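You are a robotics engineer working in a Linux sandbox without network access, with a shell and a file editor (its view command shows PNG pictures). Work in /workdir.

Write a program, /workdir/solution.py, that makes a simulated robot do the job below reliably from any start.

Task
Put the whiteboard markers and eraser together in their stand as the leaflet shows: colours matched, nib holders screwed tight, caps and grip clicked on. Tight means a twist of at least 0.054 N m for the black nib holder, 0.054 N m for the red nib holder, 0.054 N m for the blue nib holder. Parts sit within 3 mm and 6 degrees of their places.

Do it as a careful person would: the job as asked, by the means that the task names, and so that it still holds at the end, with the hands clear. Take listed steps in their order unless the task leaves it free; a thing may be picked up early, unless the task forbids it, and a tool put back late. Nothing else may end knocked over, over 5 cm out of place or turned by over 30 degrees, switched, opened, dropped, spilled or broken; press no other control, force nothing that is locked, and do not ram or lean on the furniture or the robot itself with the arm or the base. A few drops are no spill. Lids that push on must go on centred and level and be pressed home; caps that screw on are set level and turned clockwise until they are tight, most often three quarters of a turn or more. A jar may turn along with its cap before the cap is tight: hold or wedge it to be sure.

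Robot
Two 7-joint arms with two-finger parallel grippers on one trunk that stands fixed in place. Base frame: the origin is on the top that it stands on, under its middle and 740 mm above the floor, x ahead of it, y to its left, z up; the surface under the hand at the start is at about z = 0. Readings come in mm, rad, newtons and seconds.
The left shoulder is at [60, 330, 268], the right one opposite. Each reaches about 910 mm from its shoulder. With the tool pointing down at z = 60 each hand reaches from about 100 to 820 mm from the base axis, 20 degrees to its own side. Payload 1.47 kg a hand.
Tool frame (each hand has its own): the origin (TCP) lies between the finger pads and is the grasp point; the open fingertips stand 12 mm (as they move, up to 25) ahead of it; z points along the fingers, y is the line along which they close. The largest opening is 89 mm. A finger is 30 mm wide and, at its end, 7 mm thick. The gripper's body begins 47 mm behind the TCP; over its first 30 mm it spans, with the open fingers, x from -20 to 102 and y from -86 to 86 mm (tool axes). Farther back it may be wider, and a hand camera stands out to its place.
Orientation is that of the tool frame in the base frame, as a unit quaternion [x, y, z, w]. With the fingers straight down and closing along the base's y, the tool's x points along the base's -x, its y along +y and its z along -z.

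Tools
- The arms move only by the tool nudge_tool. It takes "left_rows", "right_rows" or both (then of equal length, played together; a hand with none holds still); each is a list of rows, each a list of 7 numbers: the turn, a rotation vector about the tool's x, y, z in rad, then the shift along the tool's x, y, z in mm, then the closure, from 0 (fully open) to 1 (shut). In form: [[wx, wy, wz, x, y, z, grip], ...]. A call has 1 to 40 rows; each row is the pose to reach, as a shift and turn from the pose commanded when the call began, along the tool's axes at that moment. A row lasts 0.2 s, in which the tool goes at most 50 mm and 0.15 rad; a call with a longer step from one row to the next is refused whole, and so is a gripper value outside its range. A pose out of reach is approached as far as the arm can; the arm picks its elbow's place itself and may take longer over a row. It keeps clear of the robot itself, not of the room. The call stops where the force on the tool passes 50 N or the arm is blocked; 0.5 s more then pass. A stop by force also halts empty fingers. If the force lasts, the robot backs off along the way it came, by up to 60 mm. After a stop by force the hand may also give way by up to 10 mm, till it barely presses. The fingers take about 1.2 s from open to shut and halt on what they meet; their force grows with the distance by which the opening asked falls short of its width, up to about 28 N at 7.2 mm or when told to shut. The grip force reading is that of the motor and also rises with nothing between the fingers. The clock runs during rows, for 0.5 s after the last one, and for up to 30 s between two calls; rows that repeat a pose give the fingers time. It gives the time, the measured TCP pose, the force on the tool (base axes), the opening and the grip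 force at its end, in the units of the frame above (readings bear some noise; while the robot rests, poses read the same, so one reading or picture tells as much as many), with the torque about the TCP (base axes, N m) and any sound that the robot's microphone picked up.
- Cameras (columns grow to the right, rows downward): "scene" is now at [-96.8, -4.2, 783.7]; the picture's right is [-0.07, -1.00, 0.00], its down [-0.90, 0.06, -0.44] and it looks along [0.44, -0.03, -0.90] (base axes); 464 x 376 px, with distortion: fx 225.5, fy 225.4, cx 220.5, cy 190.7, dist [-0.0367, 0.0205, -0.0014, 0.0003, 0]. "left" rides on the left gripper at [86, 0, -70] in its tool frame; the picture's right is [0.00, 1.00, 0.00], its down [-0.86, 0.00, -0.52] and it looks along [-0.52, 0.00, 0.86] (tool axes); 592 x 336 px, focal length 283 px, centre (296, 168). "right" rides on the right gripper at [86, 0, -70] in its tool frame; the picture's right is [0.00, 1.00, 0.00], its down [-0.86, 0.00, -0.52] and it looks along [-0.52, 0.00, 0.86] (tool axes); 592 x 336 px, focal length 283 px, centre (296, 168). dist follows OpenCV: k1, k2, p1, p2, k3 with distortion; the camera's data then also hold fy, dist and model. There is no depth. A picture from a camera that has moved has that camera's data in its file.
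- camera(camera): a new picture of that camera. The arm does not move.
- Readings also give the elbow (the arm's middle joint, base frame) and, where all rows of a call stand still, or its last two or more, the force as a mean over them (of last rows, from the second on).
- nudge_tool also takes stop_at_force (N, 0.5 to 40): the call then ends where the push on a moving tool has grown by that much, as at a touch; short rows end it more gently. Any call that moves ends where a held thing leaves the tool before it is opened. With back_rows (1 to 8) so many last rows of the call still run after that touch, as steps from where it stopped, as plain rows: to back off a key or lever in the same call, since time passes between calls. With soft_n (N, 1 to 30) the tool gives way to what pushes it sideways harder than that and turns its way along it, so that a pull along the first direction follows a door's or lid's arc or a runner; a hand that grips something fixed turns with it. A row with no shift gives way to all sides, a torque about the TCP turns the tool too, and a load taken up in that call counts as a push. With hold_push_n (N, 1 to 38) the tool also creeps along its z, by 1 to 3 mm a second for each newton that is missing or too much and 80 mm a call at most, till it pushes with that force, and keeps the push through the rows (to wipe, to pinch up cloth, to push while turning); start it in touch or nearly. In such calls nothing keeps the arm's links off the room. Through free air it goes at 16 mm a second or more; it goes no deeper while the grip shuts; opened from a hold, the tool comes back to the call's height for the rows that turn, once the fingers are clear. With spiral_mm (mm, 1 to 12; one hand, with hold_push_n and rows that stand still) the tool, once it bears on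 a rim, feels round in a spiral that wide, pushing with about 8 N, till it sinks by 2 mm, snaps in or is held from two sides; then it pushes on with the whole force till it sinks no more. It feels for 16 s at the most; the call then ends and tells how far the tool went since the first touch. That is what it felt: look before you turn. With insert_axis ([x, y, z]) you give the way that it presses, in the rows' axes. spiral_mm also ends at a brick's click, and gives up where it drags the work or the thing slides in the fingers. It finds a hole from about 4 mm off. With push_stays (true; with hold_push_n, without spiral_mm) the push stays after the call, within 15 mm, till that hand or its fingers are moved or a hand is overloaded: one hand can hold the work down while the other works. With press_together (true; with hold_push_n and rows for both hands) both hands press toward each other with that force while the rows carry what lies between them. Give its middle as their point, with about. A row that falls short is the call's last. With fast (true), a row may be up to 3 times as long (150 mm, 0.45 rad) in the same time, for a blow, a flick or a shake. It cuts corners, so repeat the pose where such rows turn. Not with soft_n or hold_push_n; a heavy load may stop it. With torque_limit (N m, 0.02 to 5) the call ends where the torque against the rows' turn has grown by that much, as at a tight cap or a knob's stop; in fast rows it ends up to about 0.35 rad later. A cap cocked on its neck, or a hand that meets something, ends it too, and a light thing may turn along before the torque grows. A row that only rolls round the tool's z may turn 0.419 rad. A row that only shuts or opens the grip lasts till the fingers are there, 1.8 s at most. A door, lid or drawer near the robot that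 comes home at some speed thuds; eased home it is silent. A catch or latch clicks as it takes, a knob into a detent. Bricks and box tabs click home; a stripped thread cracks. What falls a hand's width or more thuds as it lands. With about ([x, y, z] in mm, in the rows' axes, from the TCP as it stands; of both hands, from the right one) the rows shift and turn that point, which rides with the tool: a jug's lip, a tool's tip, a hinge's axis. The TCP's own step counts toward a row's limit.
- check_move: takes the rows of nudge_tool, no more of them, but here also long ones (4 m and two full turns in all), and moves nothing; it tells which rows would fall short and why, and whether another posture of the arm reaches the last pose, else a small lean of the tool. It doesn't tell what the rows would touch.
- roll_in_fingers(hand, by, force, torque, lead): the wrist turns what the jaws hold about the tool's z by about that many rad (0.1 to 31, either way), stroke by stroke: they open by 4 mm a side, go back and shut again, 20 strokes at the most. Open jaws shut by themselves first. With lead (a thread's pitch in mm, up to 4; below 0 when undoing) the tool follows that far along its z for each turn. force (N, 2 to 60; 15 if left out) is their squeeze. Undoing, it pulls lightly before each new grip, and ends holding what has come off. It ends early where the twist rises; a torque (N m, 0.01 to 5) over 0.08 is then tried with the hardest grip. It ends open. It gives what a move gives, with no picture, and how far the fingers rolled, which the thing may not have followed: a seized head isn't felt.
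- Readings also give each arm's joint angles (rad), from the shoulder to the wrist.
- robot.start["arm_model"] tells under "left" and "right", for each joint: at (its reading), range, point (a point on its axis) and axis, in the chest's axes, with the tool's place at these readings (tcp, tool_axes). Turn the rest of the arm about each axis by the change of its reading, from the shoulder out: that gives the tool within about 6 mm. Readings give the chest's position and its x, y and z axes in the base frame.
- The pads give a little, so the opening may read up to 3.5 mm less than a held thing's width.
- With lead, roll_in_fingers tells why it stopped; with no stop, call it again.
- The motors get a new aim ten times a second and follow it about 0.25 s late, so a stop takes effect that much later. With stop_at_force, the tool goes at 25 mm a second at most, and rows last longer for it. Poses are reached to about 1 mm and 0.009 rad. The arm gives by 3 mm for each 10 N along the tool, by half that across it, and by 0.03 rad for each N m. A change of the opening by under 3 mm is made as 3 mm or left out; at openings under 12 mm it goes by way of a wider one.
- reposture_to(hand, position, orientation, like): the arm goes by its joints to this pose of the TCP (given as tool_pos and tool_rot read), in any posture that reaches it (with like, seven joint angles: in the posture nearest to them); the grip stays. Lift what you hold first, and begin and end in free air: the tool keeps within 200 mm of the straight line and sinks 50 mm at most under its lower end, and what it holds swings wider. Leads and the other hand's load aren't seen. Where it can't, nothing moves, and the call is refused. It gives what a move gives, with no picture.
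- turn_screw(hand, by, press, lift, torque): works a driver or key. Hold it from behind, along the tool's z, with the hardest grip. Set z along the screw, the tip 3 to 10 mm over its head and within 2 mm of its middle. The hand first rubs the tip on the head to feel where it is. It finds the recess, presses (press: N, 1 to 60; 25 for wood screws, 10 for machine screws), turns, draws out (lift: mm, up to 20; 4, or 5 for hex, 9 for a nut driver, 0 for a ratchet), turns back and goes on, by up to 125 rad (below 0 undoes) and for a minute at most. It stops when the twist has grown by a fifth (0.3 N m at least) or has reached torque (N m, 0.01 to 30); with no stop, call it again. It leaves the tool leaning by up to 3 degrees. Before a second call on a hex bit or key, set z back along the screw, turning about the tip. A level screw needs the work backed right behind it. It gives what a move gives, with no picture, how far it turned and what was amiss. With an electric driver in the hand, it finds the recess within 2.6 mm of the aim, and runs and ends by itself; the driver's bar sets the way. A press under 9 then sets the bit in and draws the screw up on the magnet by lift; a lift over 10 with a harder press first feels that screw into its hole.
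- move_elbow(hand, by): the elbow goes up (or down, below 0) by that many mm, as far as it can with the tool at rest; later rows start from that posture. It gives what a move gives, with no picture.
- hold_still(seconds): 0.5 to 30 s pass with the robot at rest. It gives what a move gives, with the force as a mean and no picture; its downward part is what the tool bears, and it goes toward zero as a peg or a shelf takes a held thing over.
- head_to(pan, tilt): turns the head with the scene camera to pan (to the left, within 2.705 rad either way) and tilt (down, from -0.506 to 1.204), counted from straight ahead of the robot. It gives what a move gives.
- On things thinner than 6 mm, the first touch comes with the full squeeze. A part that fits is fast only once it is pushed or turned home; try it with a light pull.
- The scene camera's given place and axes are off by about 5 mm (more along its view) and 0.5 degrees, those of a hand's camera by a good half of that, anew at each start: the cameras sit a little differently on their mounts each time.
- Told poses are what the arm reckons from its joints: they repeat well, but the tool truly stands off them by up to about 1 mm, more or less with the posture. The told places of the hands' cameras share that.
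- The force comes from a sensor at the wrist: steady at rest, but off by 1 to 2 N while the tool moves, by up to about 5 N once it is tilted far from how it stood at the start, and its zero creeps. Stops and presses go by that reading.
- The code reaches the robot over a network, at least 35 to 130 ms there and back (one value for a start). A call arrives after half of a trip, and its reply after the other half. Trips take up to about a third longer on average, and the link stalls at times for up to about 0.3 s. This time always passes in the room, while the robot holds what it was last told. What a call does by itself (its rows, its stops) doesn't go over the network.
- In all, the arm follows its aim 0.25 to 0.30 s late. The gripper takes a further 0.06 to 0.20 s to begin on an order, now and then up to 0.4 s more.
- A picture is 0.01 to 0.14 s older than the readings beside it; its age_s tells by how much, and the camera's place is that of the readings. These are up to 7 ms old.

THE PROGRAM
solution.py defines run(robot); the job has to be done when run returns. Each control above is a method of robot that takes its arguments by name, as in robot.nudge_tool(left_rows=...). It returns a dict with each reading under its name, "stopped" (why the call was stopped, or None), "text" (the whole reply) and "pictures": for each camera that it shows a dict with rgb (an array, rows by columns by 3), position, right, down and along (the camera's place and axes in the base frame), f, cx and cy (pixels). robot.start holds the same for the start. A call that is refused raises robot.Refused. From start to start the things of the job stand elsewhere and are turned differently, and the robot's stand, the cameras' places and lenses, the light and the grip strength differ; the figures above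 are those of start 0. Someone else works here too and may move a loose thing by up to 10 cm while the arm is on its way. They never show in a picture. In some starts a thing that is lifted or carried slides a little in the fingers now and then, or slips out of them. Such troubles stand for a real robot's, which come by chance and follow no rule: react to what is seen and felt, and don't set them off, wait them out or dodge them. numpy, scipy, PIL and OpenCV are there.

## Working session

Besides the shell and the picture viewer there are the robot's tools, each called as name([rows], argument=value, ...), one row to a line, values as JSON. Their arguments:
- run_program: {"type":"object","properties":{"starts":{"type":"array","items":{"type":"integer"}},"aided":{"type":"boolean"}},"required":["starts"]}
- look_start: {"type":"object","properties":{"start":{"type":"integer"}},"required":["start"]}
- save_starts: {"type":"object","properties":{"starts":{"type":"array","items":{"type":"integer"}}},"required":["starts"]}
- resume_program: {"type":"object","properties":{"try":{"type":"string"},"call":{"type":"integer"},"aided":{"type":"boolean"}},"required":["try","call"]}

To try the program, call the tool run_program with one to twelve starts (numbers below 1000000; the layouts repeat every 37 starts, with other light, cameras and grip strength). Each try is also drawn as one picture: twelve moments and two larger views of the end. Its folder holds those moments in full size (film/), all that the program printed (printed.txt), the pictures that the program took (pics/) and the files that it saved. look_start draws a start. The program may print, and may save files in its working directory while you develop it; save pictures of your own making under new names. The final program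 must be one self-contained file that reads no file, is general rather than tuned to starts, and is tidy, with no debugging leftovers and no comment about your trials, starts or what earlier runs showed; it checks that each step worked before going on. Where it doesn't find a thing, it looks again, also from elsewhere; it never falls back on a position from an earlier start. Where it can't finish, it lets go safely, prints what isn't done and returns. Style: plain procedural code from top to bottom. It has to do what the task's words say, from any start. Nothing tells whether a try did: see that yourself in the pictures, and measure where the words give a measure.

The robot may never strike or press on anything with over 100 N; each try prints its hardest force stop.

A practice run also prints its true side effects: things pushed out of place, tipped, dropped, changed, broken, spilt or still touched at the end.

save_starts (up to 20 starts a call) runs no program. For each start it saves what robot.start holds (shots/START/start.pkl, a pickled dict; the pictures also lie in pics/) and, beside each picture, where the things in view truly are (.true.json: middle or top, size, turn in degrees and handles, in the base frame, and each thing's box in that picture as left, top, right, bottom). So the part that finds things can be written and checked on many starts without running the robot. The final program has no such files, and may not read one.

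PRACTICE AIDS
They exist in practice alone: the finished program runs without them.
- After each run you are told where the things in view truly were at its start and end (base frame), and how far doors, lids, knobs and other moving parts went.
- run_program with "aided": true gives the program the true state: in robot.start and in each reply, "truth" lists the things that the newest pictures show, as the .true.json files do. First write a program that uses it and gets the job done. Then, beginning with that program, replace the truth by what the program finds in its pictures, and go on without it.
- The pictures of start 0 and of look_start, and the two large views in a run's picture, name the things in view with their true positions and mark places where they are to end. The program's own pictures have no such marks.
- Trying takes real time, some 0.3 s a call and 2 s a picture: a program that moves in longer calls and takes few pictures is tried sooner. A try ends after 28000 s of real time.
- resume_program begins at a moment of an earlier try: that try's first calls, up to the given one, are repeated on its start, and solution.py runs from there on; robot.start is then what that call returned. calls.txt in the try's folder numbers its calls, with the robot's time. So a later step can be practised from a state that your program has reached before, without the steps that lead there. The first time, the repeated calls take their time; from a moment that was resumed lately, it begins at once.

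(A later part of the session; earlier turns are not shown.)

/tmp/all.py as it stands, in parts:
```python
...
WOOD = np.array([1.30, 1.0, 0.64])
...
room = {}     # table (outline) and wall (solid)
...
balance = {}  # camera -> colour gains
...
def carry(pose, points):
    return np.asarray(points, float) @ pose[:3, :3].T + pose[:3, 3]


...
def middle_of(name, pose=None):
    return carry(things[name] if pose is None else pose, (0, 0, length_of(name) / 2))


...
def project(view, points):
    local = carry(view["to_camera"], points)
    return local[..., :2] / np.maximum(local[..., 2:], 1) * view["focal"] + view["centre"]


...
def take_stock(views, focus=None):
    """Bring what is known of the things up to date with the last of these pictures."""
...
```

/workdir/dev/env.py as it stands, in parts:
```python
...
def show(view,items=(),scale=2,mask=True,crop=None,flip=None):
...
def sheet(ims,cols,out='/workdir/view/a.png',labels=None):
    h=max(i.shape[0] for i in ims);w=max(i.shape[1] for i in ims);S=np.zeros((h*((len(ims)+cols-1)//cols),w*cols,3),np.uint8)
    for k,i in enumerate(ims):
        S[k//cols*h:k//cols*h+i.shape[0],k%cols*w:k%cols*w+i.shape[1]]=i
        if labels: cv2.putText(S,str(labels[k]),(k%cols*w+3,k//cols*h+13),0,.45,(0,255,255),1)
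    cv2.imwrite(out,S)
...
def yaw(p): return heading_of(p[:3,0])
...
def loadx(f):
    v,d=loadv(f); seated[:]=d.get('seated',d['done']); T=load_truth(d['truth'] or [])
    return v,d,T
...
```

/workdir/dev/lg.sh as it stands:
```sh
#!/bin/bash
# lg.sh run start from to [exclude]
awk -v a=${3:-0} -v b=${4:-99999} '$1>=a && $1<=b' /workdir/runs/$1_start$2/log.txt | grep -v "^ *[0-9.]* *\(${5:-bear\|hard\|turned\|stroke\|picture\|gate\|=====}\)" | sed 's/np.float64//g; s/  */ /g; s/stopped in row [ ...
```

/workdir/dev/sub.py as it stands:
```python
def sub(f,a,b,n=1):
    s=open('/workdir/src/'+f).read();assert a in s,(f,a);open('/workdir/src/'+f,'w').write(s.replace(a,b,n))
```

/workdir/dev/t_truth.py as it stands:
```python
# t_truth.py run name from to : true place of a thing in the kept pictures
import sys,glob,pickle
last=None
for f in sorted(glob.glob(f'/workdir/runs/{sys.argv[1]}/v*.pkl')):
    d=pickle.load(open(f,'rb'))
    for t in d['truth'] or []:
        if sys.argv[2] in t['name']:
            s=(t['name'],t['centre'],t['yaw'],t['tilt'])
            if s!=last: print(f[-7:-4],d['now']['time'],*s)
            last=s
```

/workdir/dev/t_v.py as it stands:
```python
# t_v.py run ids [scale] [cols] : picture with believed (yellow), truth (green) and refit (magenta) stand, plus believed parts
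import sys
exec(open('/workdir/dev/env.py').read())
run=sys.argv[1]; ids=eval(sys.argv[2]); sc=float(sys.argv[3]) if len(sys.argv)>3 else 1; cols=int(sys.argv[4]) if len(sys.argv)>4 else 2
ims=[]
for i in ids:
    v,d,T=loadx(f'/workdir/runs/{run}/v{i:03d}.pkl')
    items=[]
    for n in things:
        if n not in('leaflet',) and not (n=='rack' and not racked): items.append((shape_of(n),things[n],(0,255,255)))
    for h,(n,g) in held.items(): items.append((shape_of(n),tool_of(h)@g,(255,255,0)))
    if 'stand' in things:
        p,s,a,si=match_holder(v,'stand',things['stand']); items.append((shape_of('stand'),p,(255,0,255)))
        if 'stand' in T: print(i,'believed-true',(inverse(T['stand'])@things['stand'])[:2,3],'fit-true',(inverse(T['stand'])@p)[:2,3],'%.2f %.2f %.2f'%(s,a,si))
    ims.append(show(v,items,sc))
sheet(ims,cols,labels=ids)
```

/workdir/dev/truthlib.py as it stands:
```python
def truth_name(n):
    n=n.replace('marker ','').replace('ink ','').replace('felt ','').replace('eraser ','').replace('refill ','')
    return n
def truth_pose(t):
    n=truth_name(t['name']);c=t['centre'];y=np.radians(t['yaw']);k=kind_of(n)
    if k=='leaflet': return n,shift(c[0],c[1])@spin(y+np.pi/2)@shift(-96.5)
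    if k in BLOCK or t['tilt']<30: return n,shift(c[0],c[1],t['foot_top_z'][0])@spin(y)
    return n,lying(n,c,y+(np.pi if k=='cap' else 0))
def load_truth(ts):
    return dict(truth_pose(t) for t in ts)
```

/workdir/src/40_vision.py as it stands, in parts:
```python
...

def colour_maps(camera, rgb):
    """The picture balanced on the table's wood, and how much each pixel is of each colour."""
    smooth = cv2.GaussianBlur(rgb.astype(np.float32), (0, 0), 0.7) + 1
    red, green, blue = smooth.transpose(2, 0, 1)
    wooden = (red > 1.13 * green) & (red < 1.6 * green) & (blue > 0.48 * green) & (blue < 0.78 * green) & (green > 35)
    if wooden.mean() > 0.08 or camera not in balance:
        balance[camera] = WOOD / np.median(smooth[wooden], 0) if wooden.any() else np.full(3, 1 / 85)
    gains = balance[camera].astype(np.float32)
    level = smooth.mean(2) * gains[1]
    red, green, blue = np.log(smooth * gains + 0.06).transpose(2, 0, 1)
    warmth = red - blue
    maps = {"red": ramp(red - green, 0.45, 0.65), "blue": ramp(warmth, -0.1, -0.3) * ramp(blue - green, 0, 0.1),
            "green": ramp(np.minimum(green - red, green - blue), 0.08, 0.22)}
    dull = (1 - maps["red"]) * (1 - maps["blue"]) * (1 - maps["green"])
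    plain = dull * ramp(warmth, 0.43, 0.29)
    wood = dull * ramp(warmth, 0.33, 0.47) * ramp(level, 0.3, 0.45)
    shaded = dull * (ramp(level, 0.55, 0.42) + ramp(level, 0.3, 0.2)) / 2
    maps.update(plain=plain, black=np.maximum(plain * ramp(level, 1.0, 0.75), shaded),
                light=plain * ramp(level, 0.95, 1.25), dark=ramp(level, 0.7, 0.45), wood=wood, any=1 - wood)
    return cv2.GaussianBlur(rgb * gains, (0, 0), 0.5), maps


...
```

```bash
cd /workdir; python3 - <<'EOF'
exec(open('/workdir/dev/sub.py').read())
sub('40_vision.py','''def colour_maps(camera, rgb):
    """The picture balanced on the table's wood, and how much each pixel is of each colour."""
    smooth = cv2.GaussianBlur(rgb.astype(np.float32), (0, 0), 0.7) + 1
    red, green, blue = smooth.transpose(2, 0, 1)
    wooden = (red > 1.13 * green) & (red < 1.6 * green) & (blue > 0.48 * green) & (blue < 0.78 * green) & (green > 35)
    if wooden.mean() > 0.08 or camera not in balance:
        balance[camera] = WOOD / np.median(smooth[wooden], 0) if wooden.any() else np.full(3, 1 / 85)
    gains = balance[camera].astype(np.float32)
''','''def balance_on_wood(camera, smooth):
    """Colour gains by the table's wood, which is the warmest tint that fills a good share of a picture."""
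    pixels, levels = smooth[::2, ::2].reshape(-1, 3), np.arange(-0.1, 1.4, 0.04)
    red, green, blue = pixels.T
    warmth = np.where((green > 35) & (red < 2.1 * green), np.log(red / blue), -9)
    shares = (abs(warmth - levels[:, None]) < 0.12).mean(1)
    wooden = abs(warmth - 0.05 - levels[np.argmax(shares * np.exp(4 * levels) * (shares > 0.06))]) < 0.24
    gains = WOOD / np.median(pixels[wooden] if wooden.any() else pixels, 0)
    change = gains / balance.setdefault(camera, gains)
    if wooden.mean() > 0.08 and change[0] < 1.35 * change[2]:
        balance[camera] = gains
    return balance[camera].astype(np.float32)


def colour_maps(camera, rgb):
    """The balanced picture, and how much each pixel is of each colour."""
    smooth = cv2.GaussianBlur(rgb.astype(np.float32), (0, 0), 0.7) + 1
    gains = balance_on_wood(camera, smooth)
''')
EOF
W=150 dev/lg.sh 039 100 0 700 'bear\|follow\|shade\|tap\|down\|hold\|shown\|gripped' | grep -i "black nib\|find\|picture" | head -70;  W=170 dev/lg.sh 039 100 1625 1700 'bear\|follow\|shade\|tap\|noted'
```

```text
 0.0 find 2 stand spot [325. 0. 10.] doubt 1700
 4.3 picture 1 left
 4.3 find 1 rack spot [450. 25. 10.] doubt 1464
 9.4 picture 2 left
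 9.4 find 1 rack spot [400. -50. 10.] doubt 1303
 12.2 picture 3 left
 12.2 find 1 rack spot [400. 25. 10.] doubt 1204
 15.9 picture 4 left
 15.9 noted black nib holder ['[-458.3 433. 0.1]'] r 501 
 15.9 find 2 red cap spot [325. 0. 10.] doubt 1615
 21.6 picture 5 left
 21.6 find 2 red cap spot [ 125. -100. 10.] doubt 1427
 24.1 picture 6 left
 24.1 noted black nib holder ['[-458.6 504.7 0.1]'] r 538 
 24.1 find 1 grip spot [550. 200. 10.] doubt 1250
 31.4 picture 7 left
 31.4 find 1 grip spot [ 450. -175. 10.] doubt 1045
 43.2 picture 8 right
 43.2 find 1 grip spot [ 450. -100. 10.] doubt 992
 46.2 picture 9 right
 46.2 find 1 grip spot [ 500. -125. 10.] doubt 981
 51.3 picture 10 right
 51.3 find 1 grip spot [ 550. -125. 10.] doubt 968
 56.2 picture 11 right
 56.2 find 1 grip spot [350. 50. 10.] doubt 939
 60.0 picture 12 right
 60.0 find 1 grip spot [350. -50. 10.] doubt 924
 63.0 picture 13 right
 63.0 find 1 grip spot [ 525. -200. 10.] doubt 914
 67.3 picture 14 right
 78.1 picture 15 right
 95.5 picture 16 right
 113.3 picture 17 right
 117.5 picture 18 right
 134.4 picture 19 right
 149.1 picture 20 right
 155.0 picture 21 right
 169.3 picture 22 right
 183.4 picture 23 right
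 201.6 picture 24 left
 218.1 picture 25 left
 219.6 picture 26 left
 233.1 picture 27 left
 237.0 picture 28 left
 250.4 picture 29 left
 269.7 picture 30 left
 273.6 picture 31 left
 289.3 picture 32 left
 308.6 picture 33 left
 308.6 ===== black nib holder
 308.6 plan black nib holder None (0.0, (0.22), (0.25))
 317.1 picture 34 left
 317.1 noted black nib holder ? r 187 
 317.1 moved black nib holder [ -72.61 -166.45 14.79] [ -85.15 -110.33 14.79]
 317.1 plan black nib holder left (0.2, (0.45), (0.87))
 320.2 picture 35 left
 320.2 tracked black nib holder 0.3076923076923077 0.7982456140350878
 320.2 find 1 black nib holder spot [ 0. -150. 10.] doubt 1611
 326.1 picture 36 left
 326.1 noted black nib holder ? r 318 
 326.1 plan black nib holder left (0.2, (0.76), (0.91))
 339.8 picture 37 left
 339.8 tracked black nib holder 0.04716981132075472 0.9906542056074766
 339.8 find 1 black nib holder spot [ 50. -175. 10.] doubt 1611
 346.2 picture 38 left
 346.2 find 1 black nib holder spot [50. 75. 10.] doubt 1498
 363.4 picture 39 right
 363.4 find 1 black nib holder spot [ 75. -400. 10.] doubt 1395
 371.5 picture 40 right
 371.5 find 1 black nib holder spot [275. -25. 10.] doubt 1172
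1633.2 *  None ['heard: snap']
1637.8 *  (right hand): the force on the tool passed its limit at 50 N (the readings are from after the stop) []
1642.5 *  (right hand): the force on the tool passed its limit at 50 N (the readings are from after the stop) []
1652.3 picture 107 scene
1652.3 FINAL ('black cap 528.9/-94.5', 11)
```

View /workdir/runs/039_start100/film.png

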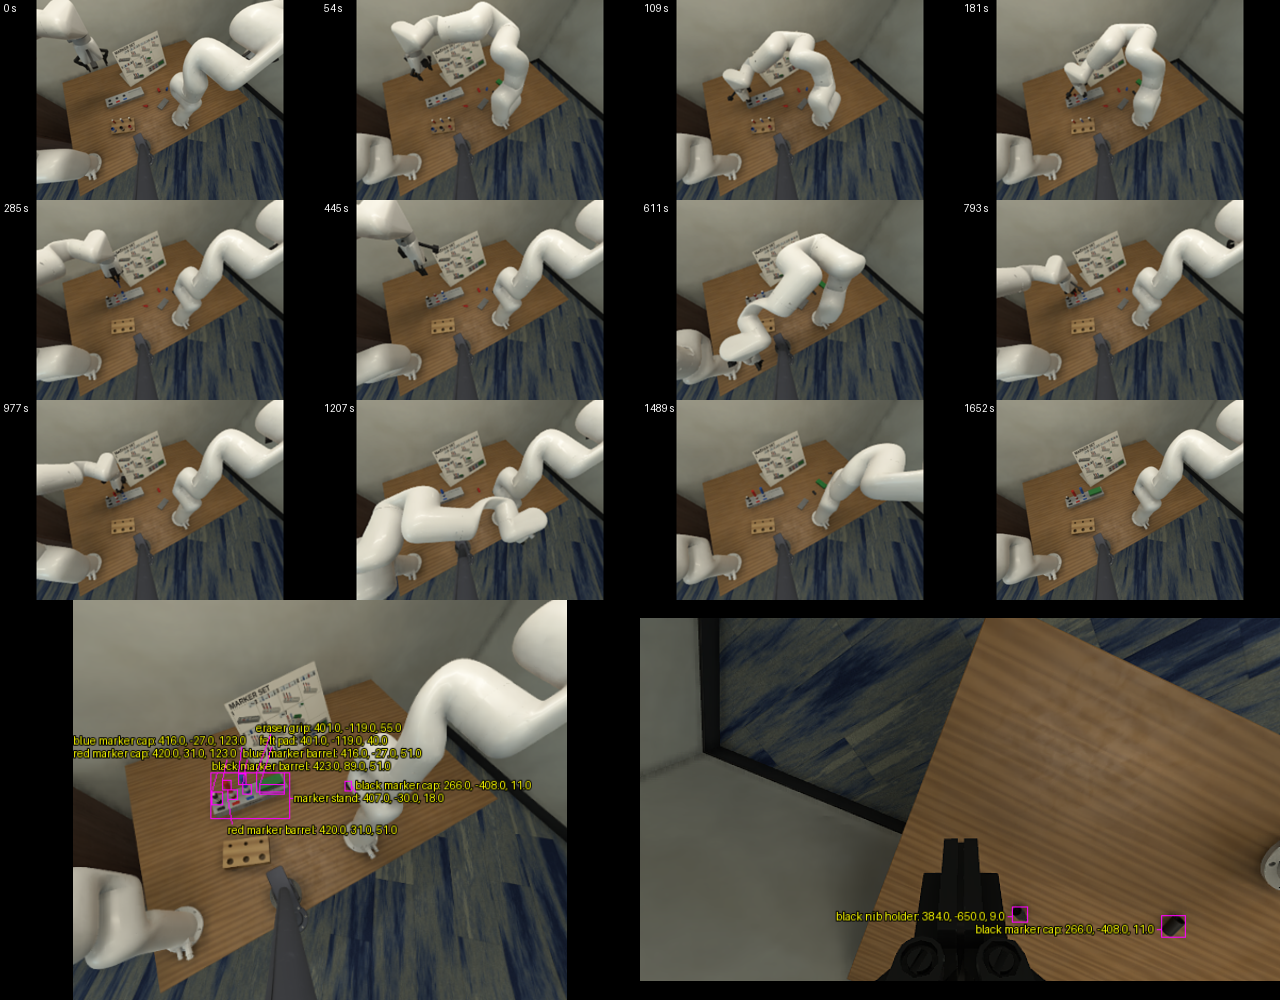

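```bash
cd /workdir; python3 - <<'EOF'
exec(open('/workdir/dev/env.py').read())
ims=[]
for i in (4,34,36,40):
    v,d,T=loadx(f'/workdir/runs/039_start100/v{i:03d}.pkl')
    pose,half=room['table']
    if i==4: print(pose[:2,3],np.degrees(yaw(pose)),half)
    im=show(v,[],1,flip=None)[::-1,::-1].copy()
    C=carry(pose,np.array([(a*half[0],t*half[1],0) for a in(1,-1) for t in np.linspace(-1,1,400)]+[(t*half[0],a*half[1],0) for a in(1,-1) for t in np.linspace(-1,1,400)]))
    C=C[carry(v['to_camera'],C)[:,2]>10]
    for u in project(v,C).round().astype(int): cv2.circle(im,tuple(map(int,u)),1,(0,255,0),-1)
    take_stock([v])
    if 'black nib holder' in things: cv2.circle(im,tuple(map(int,project(v,middle_of('black nib holder')))),20,(0,255,255),1)
    ims.append(im)
sheet(ims,2)
EOF
sed -n '/^ *[0-9]* *16[23][0-9]\.[0-9] s/p;/^ *[0-9]* *164[0-9]\.[0-9] s/p' runs/039_start100/calls.txt | tr '\n' ';' | cut -c1-900;  W=170 dev/lg.sh 039 100 1610 1700 'follow\|shade\|tap\|noted'
```

```text
[ 360. -248.] 90.0 [660. 440.]
  15.9 search rack 0.75 [188.  60.] [array([0.77, 1.  , 0.74])]
  15.9    noted pad ? r 350 
  15.9    noted blue nib holder ? r 501 
  15.9    noted blue cap ? r 483 
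  15.9    noted red nib holder ? r 315 
  15.9    noted black nib holder ? r 500 
  15.9    noted black cap ? r 405 
 326.1    noted black nib holder ? r 318 
 371.5    follow stand [ 0.13 -1.23] 0.5 sup 0.96 agr 1.00 sight 0.32 r 661 steep 0.44
 371.5    noted blue nib holder ? r 399 
 371.5    noted blue cap ? r 354 
 371.5    noted red cap ? r 444 
 371.5    noted black cap ? r 368 
938 1620.5 s nudge_tool;939 1621.3 s nudge_tool;940 1622.2 s nudge_tool;941 1623.0 s nudge_tool;942 1623.8 s nudge_tool;943 1624.7 s nudge_tool;944 1625.6 s nudge_tool;945 1626.5 s nudge_tool;946 1627.3 s nudge_tool;947 1628.2 s nudge_tool;948 1629.0 s nudge_tool;949 1629.8 s nudge_tool;950 1630.7 s nudge_tool;951 1631.6 s nudge_tool;952 1632.4 s nudge_tool;953 1633.2 s nudge_tool;954 1634.1 s nudge_tool;955 1634.9 s nudge_tool;956 1635.8 s nudge_tool;957 1636.6 s nudge_tool;958 1637.8 s nudge_tool;959 1638.6 s nudge_tool;960 1639.6 s nudge_tool;961 1640.4 s nudge_tool;962 1641.2 s nudge_tool;963 1642.5 s nudge_tool;964 1643.4 s nudge_tool;965 1644.2 s nudge_tool;966 1645.1 s nudge_tool;967 1646.1 s nudge_tool;968 1647.0 s nudge_tool;969 1647.8 s nudge_tool;970 1649.2 s nudge_tool;
1611.7 picture 106 right
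1611.7 shown grip 1.00
1618.7 press grip [ 0.23 -0.57 1.1 ] [-0.3 -0.4 0.7]
1619.6 bear [ -0. -0. -10.] [-4.1 -4.5 13.3] [ 0.5 0.3 -0.4] []
1620.5 bear [ -0. -0. -10.] [1. 0.5 6.8] [ 0.1 -0.1 -0.2] []
1621.3 bear [ -0. -0. -10.] [-1.1 -0.6 10.1] [ 0.4 0. -0.3] []
1622.2 bear [ -0. -0. -16.] [-2.9 -2.5 18.6] [ 0.8 0.1 -0.5] []
1623.0 bear [ -0. -0. -16.] [ 0.2 -0.8 14. ] [ 0.5 0. -0.4] []
1623.8 bear [ -0. -0. -22.] [-2.5 -3.4 25.9] [ 0.6 0.1 -0.7] []
1624.7 bear [ -0. -0. -22.] [ 2.2 0.3 17.9] [ 0. -0.3 -0.5] []
1625.6 bear [ -0. -0. -22.] [-1.1 -1. 24. ] [ 0.4 -0.1 -0.6] []
1626.5 bear [ -0. -0. -22.] [-0.8 -0.9 24.3] [ 0.5 -0.1 -0.6] []
1627.3 bear [ -0. -0. -22.] [ 3.2 1.1 16.6] [-0.2 -0.5 -0.5] []
1628.2 bear [ -0. -0. -22.] [-2.3 -2.9 28. ] [ 0.2 -0.1 -0.7] []
1629.0 bear [ -0. -0. -22.] [ 1.2 0.3 17.8] [-0.1 -0.4 -0.5] []
1629.8 bear [ -0. -0. -22.] [-0.7 -1. 23.8] [-0.1 -0.3 -0.6] []
1630.7 bear [ -0. -0. -28.] [-3.1 -3.3 30.9] [ 0.5 -0.1 -0.8] []
1631.6 bear [ -0. -0. -28.] [ 1.9 -0.3 25.2] [ 0.1 -0.1 -0.7] []
1632.4 bear [ -0. -0. -28.] [-1.1 -2.1 29.5] [ 0.1 0.1 -0.7] []
1633.2 *  None ['heard: snap']
1633.2 bear [ -0. -0. -34.] [-2.3 -2.3 33.8] [ 0.6 -0.3 -1.7] ['snap']
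1634.1 bear [ -0. -0. -40.] [-4.5 -4.8 44.6] [ 0.8 -0.2 -1.8] ['snap']
1634.9 bear [ -0. -0. -40.] [ 3.3 -0.3 33.9] [ 0.4 -0.4 -1.7] ['snap']
1635.8 bear [ -0. -0. -40.] [-3. -4.3 45.7] [ 0.6 -0.2 -1.9] ['snap']
1636.6 bear [ -0. -0. -40.] [ 5.2 2.2 31.4] [ 0.3 -0.6 -1.7] ['snap']
1637.8 *  (right hand): the force on the tool passed its limit at 50 N (the readings are from after the stop) []
1637.8 bear [ -0. -0. -40.] [-3.6 -1.3 5.8] [-0.8 -0.1 -1.2] ['snap']
1638.6 bear [ -0. -0. -40.] [-8.4 -5.7 20.1] [ 0.1 -0.4 -1.7] ['snap']
1639.6 bear [ -0. -0. -40.] [-9.3 -7.6 29.8] [ 0.5 -0.5 -1.8] ['snap']
1640.4 bear [ -0. -0. -40.] [-11.5 -8.4 43.2] [ 0.5 -0.5 -2. ] ['snap']
1641.2 bear [ -0. -0. -40.] [-3.4 -0.6 32. ] [ 0. -0.9 -1.8] ['snap']
1642.5 *  (right hand): the force on the tool passed its limit at 50 N (the readings are from after the stop) []
1642.5 bear [ -0. -0. -40.] [-3. -1.4 6.2] [-0.2 -0.4 -1.4] ['snap']
1643.4 bear [ -0. -0. -40.] [-7.8 -5.4 20.1] [ 0.1 -0.4 -1.7] ['snap']
1644.2 bear [ -0. -0. -40.] [-9.5 -8. 31. ] [-0.3 -0.5 -1.8] ['snap']
1645.1 bear [ -0. -0. -40.] [-11.4 -8.9 44.5] [-0.2 -0.5 -2. ] ['snap']
1646.1 bear [ -0. -0. -40.] [-3.2 -1.8 32.8] [-0.6 -0.7 -1.7] ['snap']
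1647.0 bear [0. 0. 0.] [ 3.2 2.7 13.4] [-2.2 -1.5 -1.4] ['snap']
1647.8 bear [0. 0. 0.] [ 0.5 -0.3 1.9] [-5. -3.1 -1.3] ['snap']
1652.3 picture 107 scene
1652.3 FINAL ('black cap 528.9/-94.5', 11)
```

View /workdir/view/a.png

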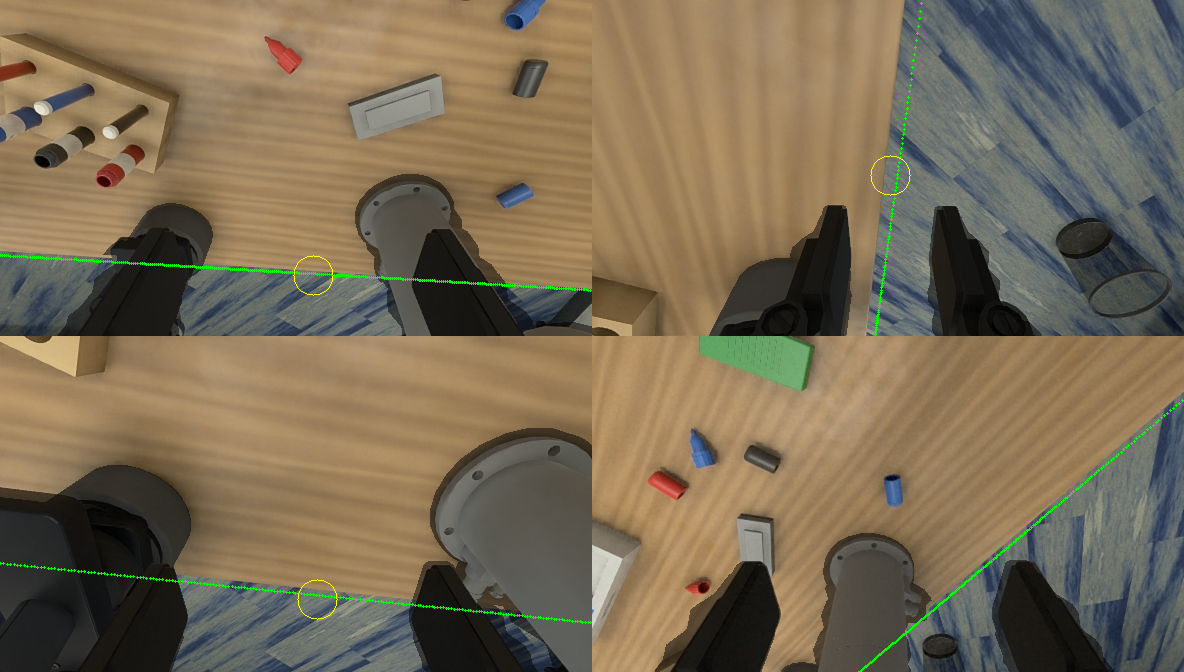

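```bash
cd /workdir; W=140 dev/lg.sh 039 101 395 1110 'bear\|follow\|shade\|tap\|noted\|hard\|turned\|stroke\|=====\|bare\|tracked' | awk '{k=$2 $3 $4; if($2=="hold"){h++; if(h%12!=1) next}; print}' | head -90
```

```text
 416.8 screwed black nib holder True [('barrel', 130.0, [8.0, 94.0], 0), ('holder', -162.0, [88.0, 132.0], 0)]
 418.4 plan red nib holder None (0.2, (0.39), (0.82))
 424.4 picture 27 right
 431.7 gripped red nib holder right 20.8 [-0.35 0.24 0. ] [-0.3 0.2 -0.4]
 433.5 hold red nib holder [ 3.02 -1.02 -0.05] 0 w 20.8 
 438.7 picture 28 right
 447.2 laid red nib holder [376.92 11.03 14.79]
 447.2 plan red nib holder right (0.0, (0.43), (0.62))
 452.7 picture 29 right
 459.9 gripped red nib holder right 20.8 [-0.24 -0.22 0.19] [ 0.3 -0.5 -0.2]
 470.3 picture 30 right
 475.2 felt False -5.8 [0.2 0.1 0.4]
 479.7 down nib holder True [0.61 0.68 5.78] [-0.2 0. 1.1] 20.8
 485.1 down nib holder True [ 0.31 -2.32 -0.12] [0. 0. 0.5] 20.8
 508.0 picture 31 right
 508.0 shown red nib holder 0.44
 605.8 screwed red nib holder True [('barrel', 154.0, [8.0, 94.0], 0), ('holder', 23.0, [88.0, 132.0], 0)]
 607.4 plan blue nib holder left (0.0, (0.64), (0.69))
 624.6 picture 32 left
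 633.5 gripped blue nib holder left 20.3 [ 0.34 -0.75 -0.41] [-0.7 -0.2 0.9]
 642.9 picture 33 left
 647.6 felt True -3.4 [-1.6 0.4 1.7]
 652.4 down nib holder True [-0.54 -0.1 6.5 ] [-0.1 -0.2 1.7] 20.3
 661.9 down nib holder True [-3.44 -0.9 4.8 ] [-0.4 0.2 1.7] 20.3
 703.0 picture 34 left
 704.6 picture 35 left
 708.2 felt True 10.5 [-2.9 0.7 0.2]
 712.4 down nib holder True [-0.32 -0.6 -3.1 ] [-1.7 -0.1 -2.1] 20.8
 715.0 hold blue nib holder [-2.42 0.33 -1.7 ] 4 w 20.8 
 721.3 down nib holder False [-1.52 -0.7 -4.4 ] [-0.7 0.5 1.4] 20.8
 722.1 picture 36 left
 725.9 felt True 3.1 [-2.6 0.2 -0.5]
 728.7 down nib holder True [ 0.07 0.13 22.5 ] [-0.7 -0.1 0. ] 20.8
 735.9 picture 37 left
 744.3 laid blue nib holder [376.26 130.92 14.79]
 744.3 plan blue nib holder left (0.0, (0.28), (0.74))
 746.3 picture 38 left
 754.1 gripped blue nib holder left 20.8 [-0.41 -0.39 0.09] [-0.8 0.2 1.3]
 760.3 hold blue nib holder [ 0.66 0.12 -1.55] 15 w 20.8 reposture_to
 764.6 picture 39 left
 767.7 felt True 17.0 [-1.4 0.3 1.9]
 770.5 down nib holder True [0.36 0.14 8.7 ] [-0.7 0. -1.1] 20.8
 776.3 hold blue nib holder [ 1.4 -0.1 -1.83] 11 w 20.8 
 795.5 hold blue nib holder [ 1.07 -0.34 -1.42] 11 w 20.8 
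 809.9 picture 40 left
 811.6 picture 41 left
 813.8 hold blue nib holder [ 1.28 0.12 -1.72] 10 w 20.8 
 815.7 felt True 17.1 [-1.5 0.7 2.1]
 818.5 down nib holder True [0.77 0.01 7.6 ] [0.2 0.7 1.1] 20.8
 829.2 hold blue nib holder [ 1.15 -0.44 -1.21] 10 w 20.8 
 848.4 hold blue nib holder [ 1.47 -0.17 -1.43] 9 w 20.8 
 857.2 picture 42 left
 858.8 picture 43 left
 861.5 felt True 17.8 [-1.3 1.1 2. ]
 864.4 hold blue nib holder [ 2.3 -0.21 -0.61] 8 w 20.8 
 864.4 down nib holder True [ 0.94 -0.09 7.7 ] [ 0. 0. -0.7] 20.8
 883.0 hold blue nib holder [ 1.95 0. -0.31] 5 w 20.8 
 910.5 picture 44 left
 918.7 laid blue nib holder [368.32 -27.75 14.79]
 918.7 plan blue nib holder left (0.0, (0.27), (0.81))
 920.6 picture 45 left
 927.1 gripped blue nib holder left 20.8 [ 0.26 -0.18 0.49] [-1.5 0.4 0.9]
 936.6 picture 46 left
 939.7 hold blue nib holder [ 2.67 0.21 -2.13] 15 w 20.8 
 939.7 felt True 15.9 [-1.5 1. 2.3]
 942.7 down nib holder True [ 0.49 -0.38 7.1 ] [ 0. -0.1 1.6] 20.8
 956.7 hold blue nib holder [ 2.56 -0.38 -2.17] 16 w 20.8 
 975.9 hold blue nib holder [ 2.01 -0.16 -1.92] 17 w 20.8 
 982.2 picture 47 left
 983.9 picture 48 left
 987.5 felt True 14.8 [-1.7 1.1 1.9]
 991.3 hold blue nib holder [ 2.7 0. -2.69] 17 w 20.8 
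 991.3 down nib holder True [-0.21 0.12 7.7 ] [0.1 0.2 1.4] 20.8
1009.9 hold blue nib holder [ 2.67 -0.28 -2.81] 19 w 20.8 
1029.0 hold blue nib holder [ 2.24 -0.04 -2.93] 19 w 20.8 
1031.1 down nib holder True [ 1.99 -8.08 6.3 ] [-0.3 0.4 1.6] 20.8
1045.6 hold blue nib holder [ 1.67 -0.29 -3.55] 23 w 20.8 
1046.8 down nib holder True [ 6.89 -5.98 4.9 ] [-0.2 0.4 1.1] 20.8
1054.6 down nib holder True [ 8.89 -3.48 3.5 ] [-0.1 0. 1. ] 20.8
1061.2 hold blue nib holder [ 1.19 -0.1 -3.77] 28 w 20.3 
1062.4 down nib holder True [ 6.89 -2.48 1.6 ] [-0.3 0.2 0.6] 20.3
1065.4 down nib holder True [ 8.39 -1.88 -0.7 ] [-0.5 0.1 0.3] 20.3
1092.3 picture 49 right
1092.3 shown blue nib holder 0.05
1092.3 picture 50 right
1092.3 shown blue nib holder 0.05
1092.3 NOT IN PLACE blue nib holder
1092.3 find 1 blue nib holder spot [200. 50. 10.] doubt 1631
1097.7 picture 51 right
1097.7 find 1 blue nib holder spot [400. 25. 10.] doubt 1529
```

```bash
cd /workdir; python3 dev/t_v.py 039_start101 "[32,33,34,36,39,46]" 1 2; python3 dev/t_truth.py 039_start101 "stand" | head; python3 dev/t_truth.py 039_start101 "blue marker barrel" | head -20; python3 dev/t_truth.py 039_start101 "blue ink" | head;  W=140 dev/lg.sh 039 101 630 730 'bear\|shade\|noted\|hard\|turned\|stroke\|=====\|bare\|tracked\|hold' | head -50
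```

```text
32 believed-true [0.18 0.6 ] fit-true [0.18 0.6 ] 0.00 1.00 0.00
33 believed-true [0.18 0.6 ] fit-true [0.28 1.48] 0.93 1.00 0.45
34 believed-true [0.29 1.47] fit-true [0.34 1.69] 0.91 1.00 0.48
36 believed-true [0.37 1.52] fit-true [0.21 1.53] 0.93 1.00 0.47
39 believed-true [-2.18 -0.29] fit-true [0.25 1.33] 0.93 1.00 0.45
46 believed-true [0.5  1.55] fit-true [0.38 1.46] 0.92 1.00 0.47
001 9.0 marker stand [275.0, 50.0, 18.0] -90.0 0
014 159.7 marker stand [266.0, 53.0, 18.0] -90.0 0
003 17.0 blue marker barrel [224.0, 421.0, 48.0] -63.0 0
012 109.3 blue marker barrel [224.0, 420.0, 48.0] -63.0 0
013 124.8 blue marker barrel [283.0, 52.0, 97.0] -157.0 0
014 159.7 blue marker barrel [274.0, 58.0, 51.0] -156.0 0
026 325.1 blue marker barrel [274.0, 58.0, 51.0] -157.0 0
027 424.4 blue marker barrel [274.0, 57.0, 51.0] -157.0 0
034 703.0 blue marker barrel [274.0, 55.0, 76.0] -165.0 2
035 704.6 blue marker barrel [276.0, 57.0, 74.0] -165.0 2
036 722.1 blue marker barrel [276.0, 57.0, 74.0] -164.0 4
037 735.9 blue marker barrel [368.0, 172.0, 99.0] 94.0 105
038 746.3 blue marker barrel [366.0, 174.0, 10.0] 11.0 90
039 764.6 blue marker barrel [259.0, 55.0, 81.0] -158.0 15
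040 809.9 blue marker barrel [267.0, 45.0, 80.0] -157.0 10
041 811.6 blue marker barrel [266.0, 52.0, 80.0] -157.0 10
042 857.2 blue marker barrel [273.0, 47.0, 81.0] -157.0 10
043 858.8 blue marker barrel [266.0, 53.0, 80.0] -157.0 10
044 910.5 blue marker barrel [346.0, -60.0, 92.0] -159.0 102
045 920.6 blue marker barrel [345.0, -62.0, 10.0] 146.0 90
046 936.6 blue marker barrel [261.0, 52.0, 82.0] -156.0 16
047 982.2 blue marker barrel [261.0, 44.0, 82.0] -155.0 17
001 9.0 blue ink cartridge [299.0, 397.0, 49.0] -63.0 0
013 124.8 blue ink cartridge [298.0, 397.0, 49.0] -63.0 0
022 246.0 blue ink cartridge [274.0, 57.0, 156.0] -120.0 1
023 258.8 blue ink cartridge [273.0, 57.0, 56.0] -121.0 0
034 703.0 blue ink cartridge [274.0, 54.0, 81.0] -119.0 3
035 704.6 blue ink cartridge [276.0, 57.0, 79.0] -119.0 2
036 722.1 blue ink cartridge [276.0, 57.0, 79.0] -118.0 4
037 735.9 blue ink cartridge [369.0, 166.0, 96.0] 23.0 105
038 746.3 blue ink cartridge [368.0, 167.0, 10.0] 11.0 90
039 764.6 blue ink cartridge [261.0, 56.0, 85.0] -107.0 15
 633.5 gripped blue nib holder left 20.3 [ 0.34 -0.75 -0.41] [-0.7 -0.2 0.9]
 642.9 picture 33 left
 642.9 follow stand [0.1 0.87] -0.0 sup 0.93 agr 1.00 sight 0.45 r 218 steep 0.95
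 647.6 felt True -3.4 [-1.6 0.4 1.7]
 652.4 down nib holder True [-0.54 -0.1 6.5 ] [-0.1 -0.2 1.7] 20.3
 653.4 tap -0.2 [297.5 61.8] [-2.4 0.2 9.6]
 655.0 tap -0.3 [296. 62.9] [-2.2 0.5 10. ]
 656.5 tap -0.3 [298.1 59.2] [-2.9 0.6 10.2]
 658.2 tap -0.0 [299.4 63.7] [-3. 0.5 10. ]
 659.8 tap -2.2 [293.9 61.4] [-1.7 1.1 6.8]
 661.9 down nib holder True [-3.44 -0.9 4.8 ] [-0.4 0.2 1.7] 20.3
 663.0 tap -0.4 [294.1 61.9] [-2.3 1.1 11.4]
 664.6 tap -0.5 [293.7 62.5] [-1.6 1. 10.3]
 666.2 tap -0.5 [294.1 60.5] [-2.2 4.4 11.5]
 667.8 tap -0.3 [295.8 63.7] [-2.3 0.2 10.1]
 669.4 tap -0.3 [291.4 61.4] [-0.2 2.8 11.7]
 671.0 tap -0.5 [296. 60.5] [-3.4 4.2 10.4]
 672.6 tap -0.2 [294.2 64.5] [-0.8 -0.4 11.8]
 674.2 tap -0.1 [292.4 59. ] [-0.9 5.9 13.6]
 675.8 tap -0.2 [298.7 63.1] [-3. 1.9 13.2]
 677.4 tap -0.3 [290.9 63.1] [ 0.2 -0.2 12.4]
 679.0 tap -0.4 [295.4 58.4] [-3.6 6. 13.4]
 680.6 tap -0.2 [296.6 65.8] [-1.5 -2. 12.1]
 682.2 tap -0.0 [290.1 59.7] [ 0.2 5.1 13.5]
 683.8 tap -0.4 [299. 60.8] [-4. 4.8 13.4]
 685.4 tap -0.5 [292.6 65.6] [ 0.5 -1.7 11.8]
 687.0 tap -0.0 [293.7 56.9] [-2.1 8.6 17. ]
 688.6 tap -0.1 [299.3 64.5] [-2.9 -1.1 14.6]
 690.2 tap -0.1 [289.1 61.8] [ 1.6 2.2 15.6]
 691.8 tap -0.2 [297.5 57.9] [-4.7 6.8 13.9]
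 693.4 tap 0.1 [294.5 67. ] [ 0.2 -2.9 14.9]
 695.0 tap 0.1 [290.7 57.8] [ 0.9 7.4 17.3]
 696.6 tap -0.3 [300.3 62.6] [-4.7 2.6 15.8]
 698.2 tap 0.1 [290.2 64.5] [ 1.5 -1.8 14.8]
 703.0 picture 34 left
 703.0 follow stand [0.05 0.21] -0.0 sup 0.91 agr 1.00 sight 0.48 r 217 steep 0.96
 704.6 picture 35 left
 704.6 follow stand [ 0.03 -0.17] 0.0 sup 0.91 agr 1.00 sight 0.47 r 217 steep 0.95
 708.2 felt True 10.5 [-2.9 0.7 0.2]
 712.4 down nib holder True [-0.32 -0.6 -3.1 ] [-1.7 -0.1 -2.1] 20.8
 713.4 tap -0.7 [301.4 62.8] [-2. 1.9 5.5]
 715.0 tap 0.1 [302.5 62.7] [-4.1 2.3 7.9]
 716.5 tap -0.3 [301.9 63.4] [-3.2 0.3 6.7]
 718.1 tap -1.5 [300.5 63.1] [-1.9 0.4 3.3]
 719.8 tap -1.7 [300.6 62.1] [-1.9 3.5 4.4]
 721.3 down nib holder False [-1.52 -0.7 -4.4 ] [-0.7 0.5 1.4] 20.8
 722.1 picture 36 left
 722.1 follow stand [-0.16 0.01] 0.0 sup 0.93 agr 1.00 sight 0.47 r 218 steep 0.95
 725.9 felt True 3.1 [-2.6 0.2 -0.5]
 728.7 down nib holder True [ 0.07 0.13 22.5 ] [-0.7 -0.1 0. ] 20.8
```

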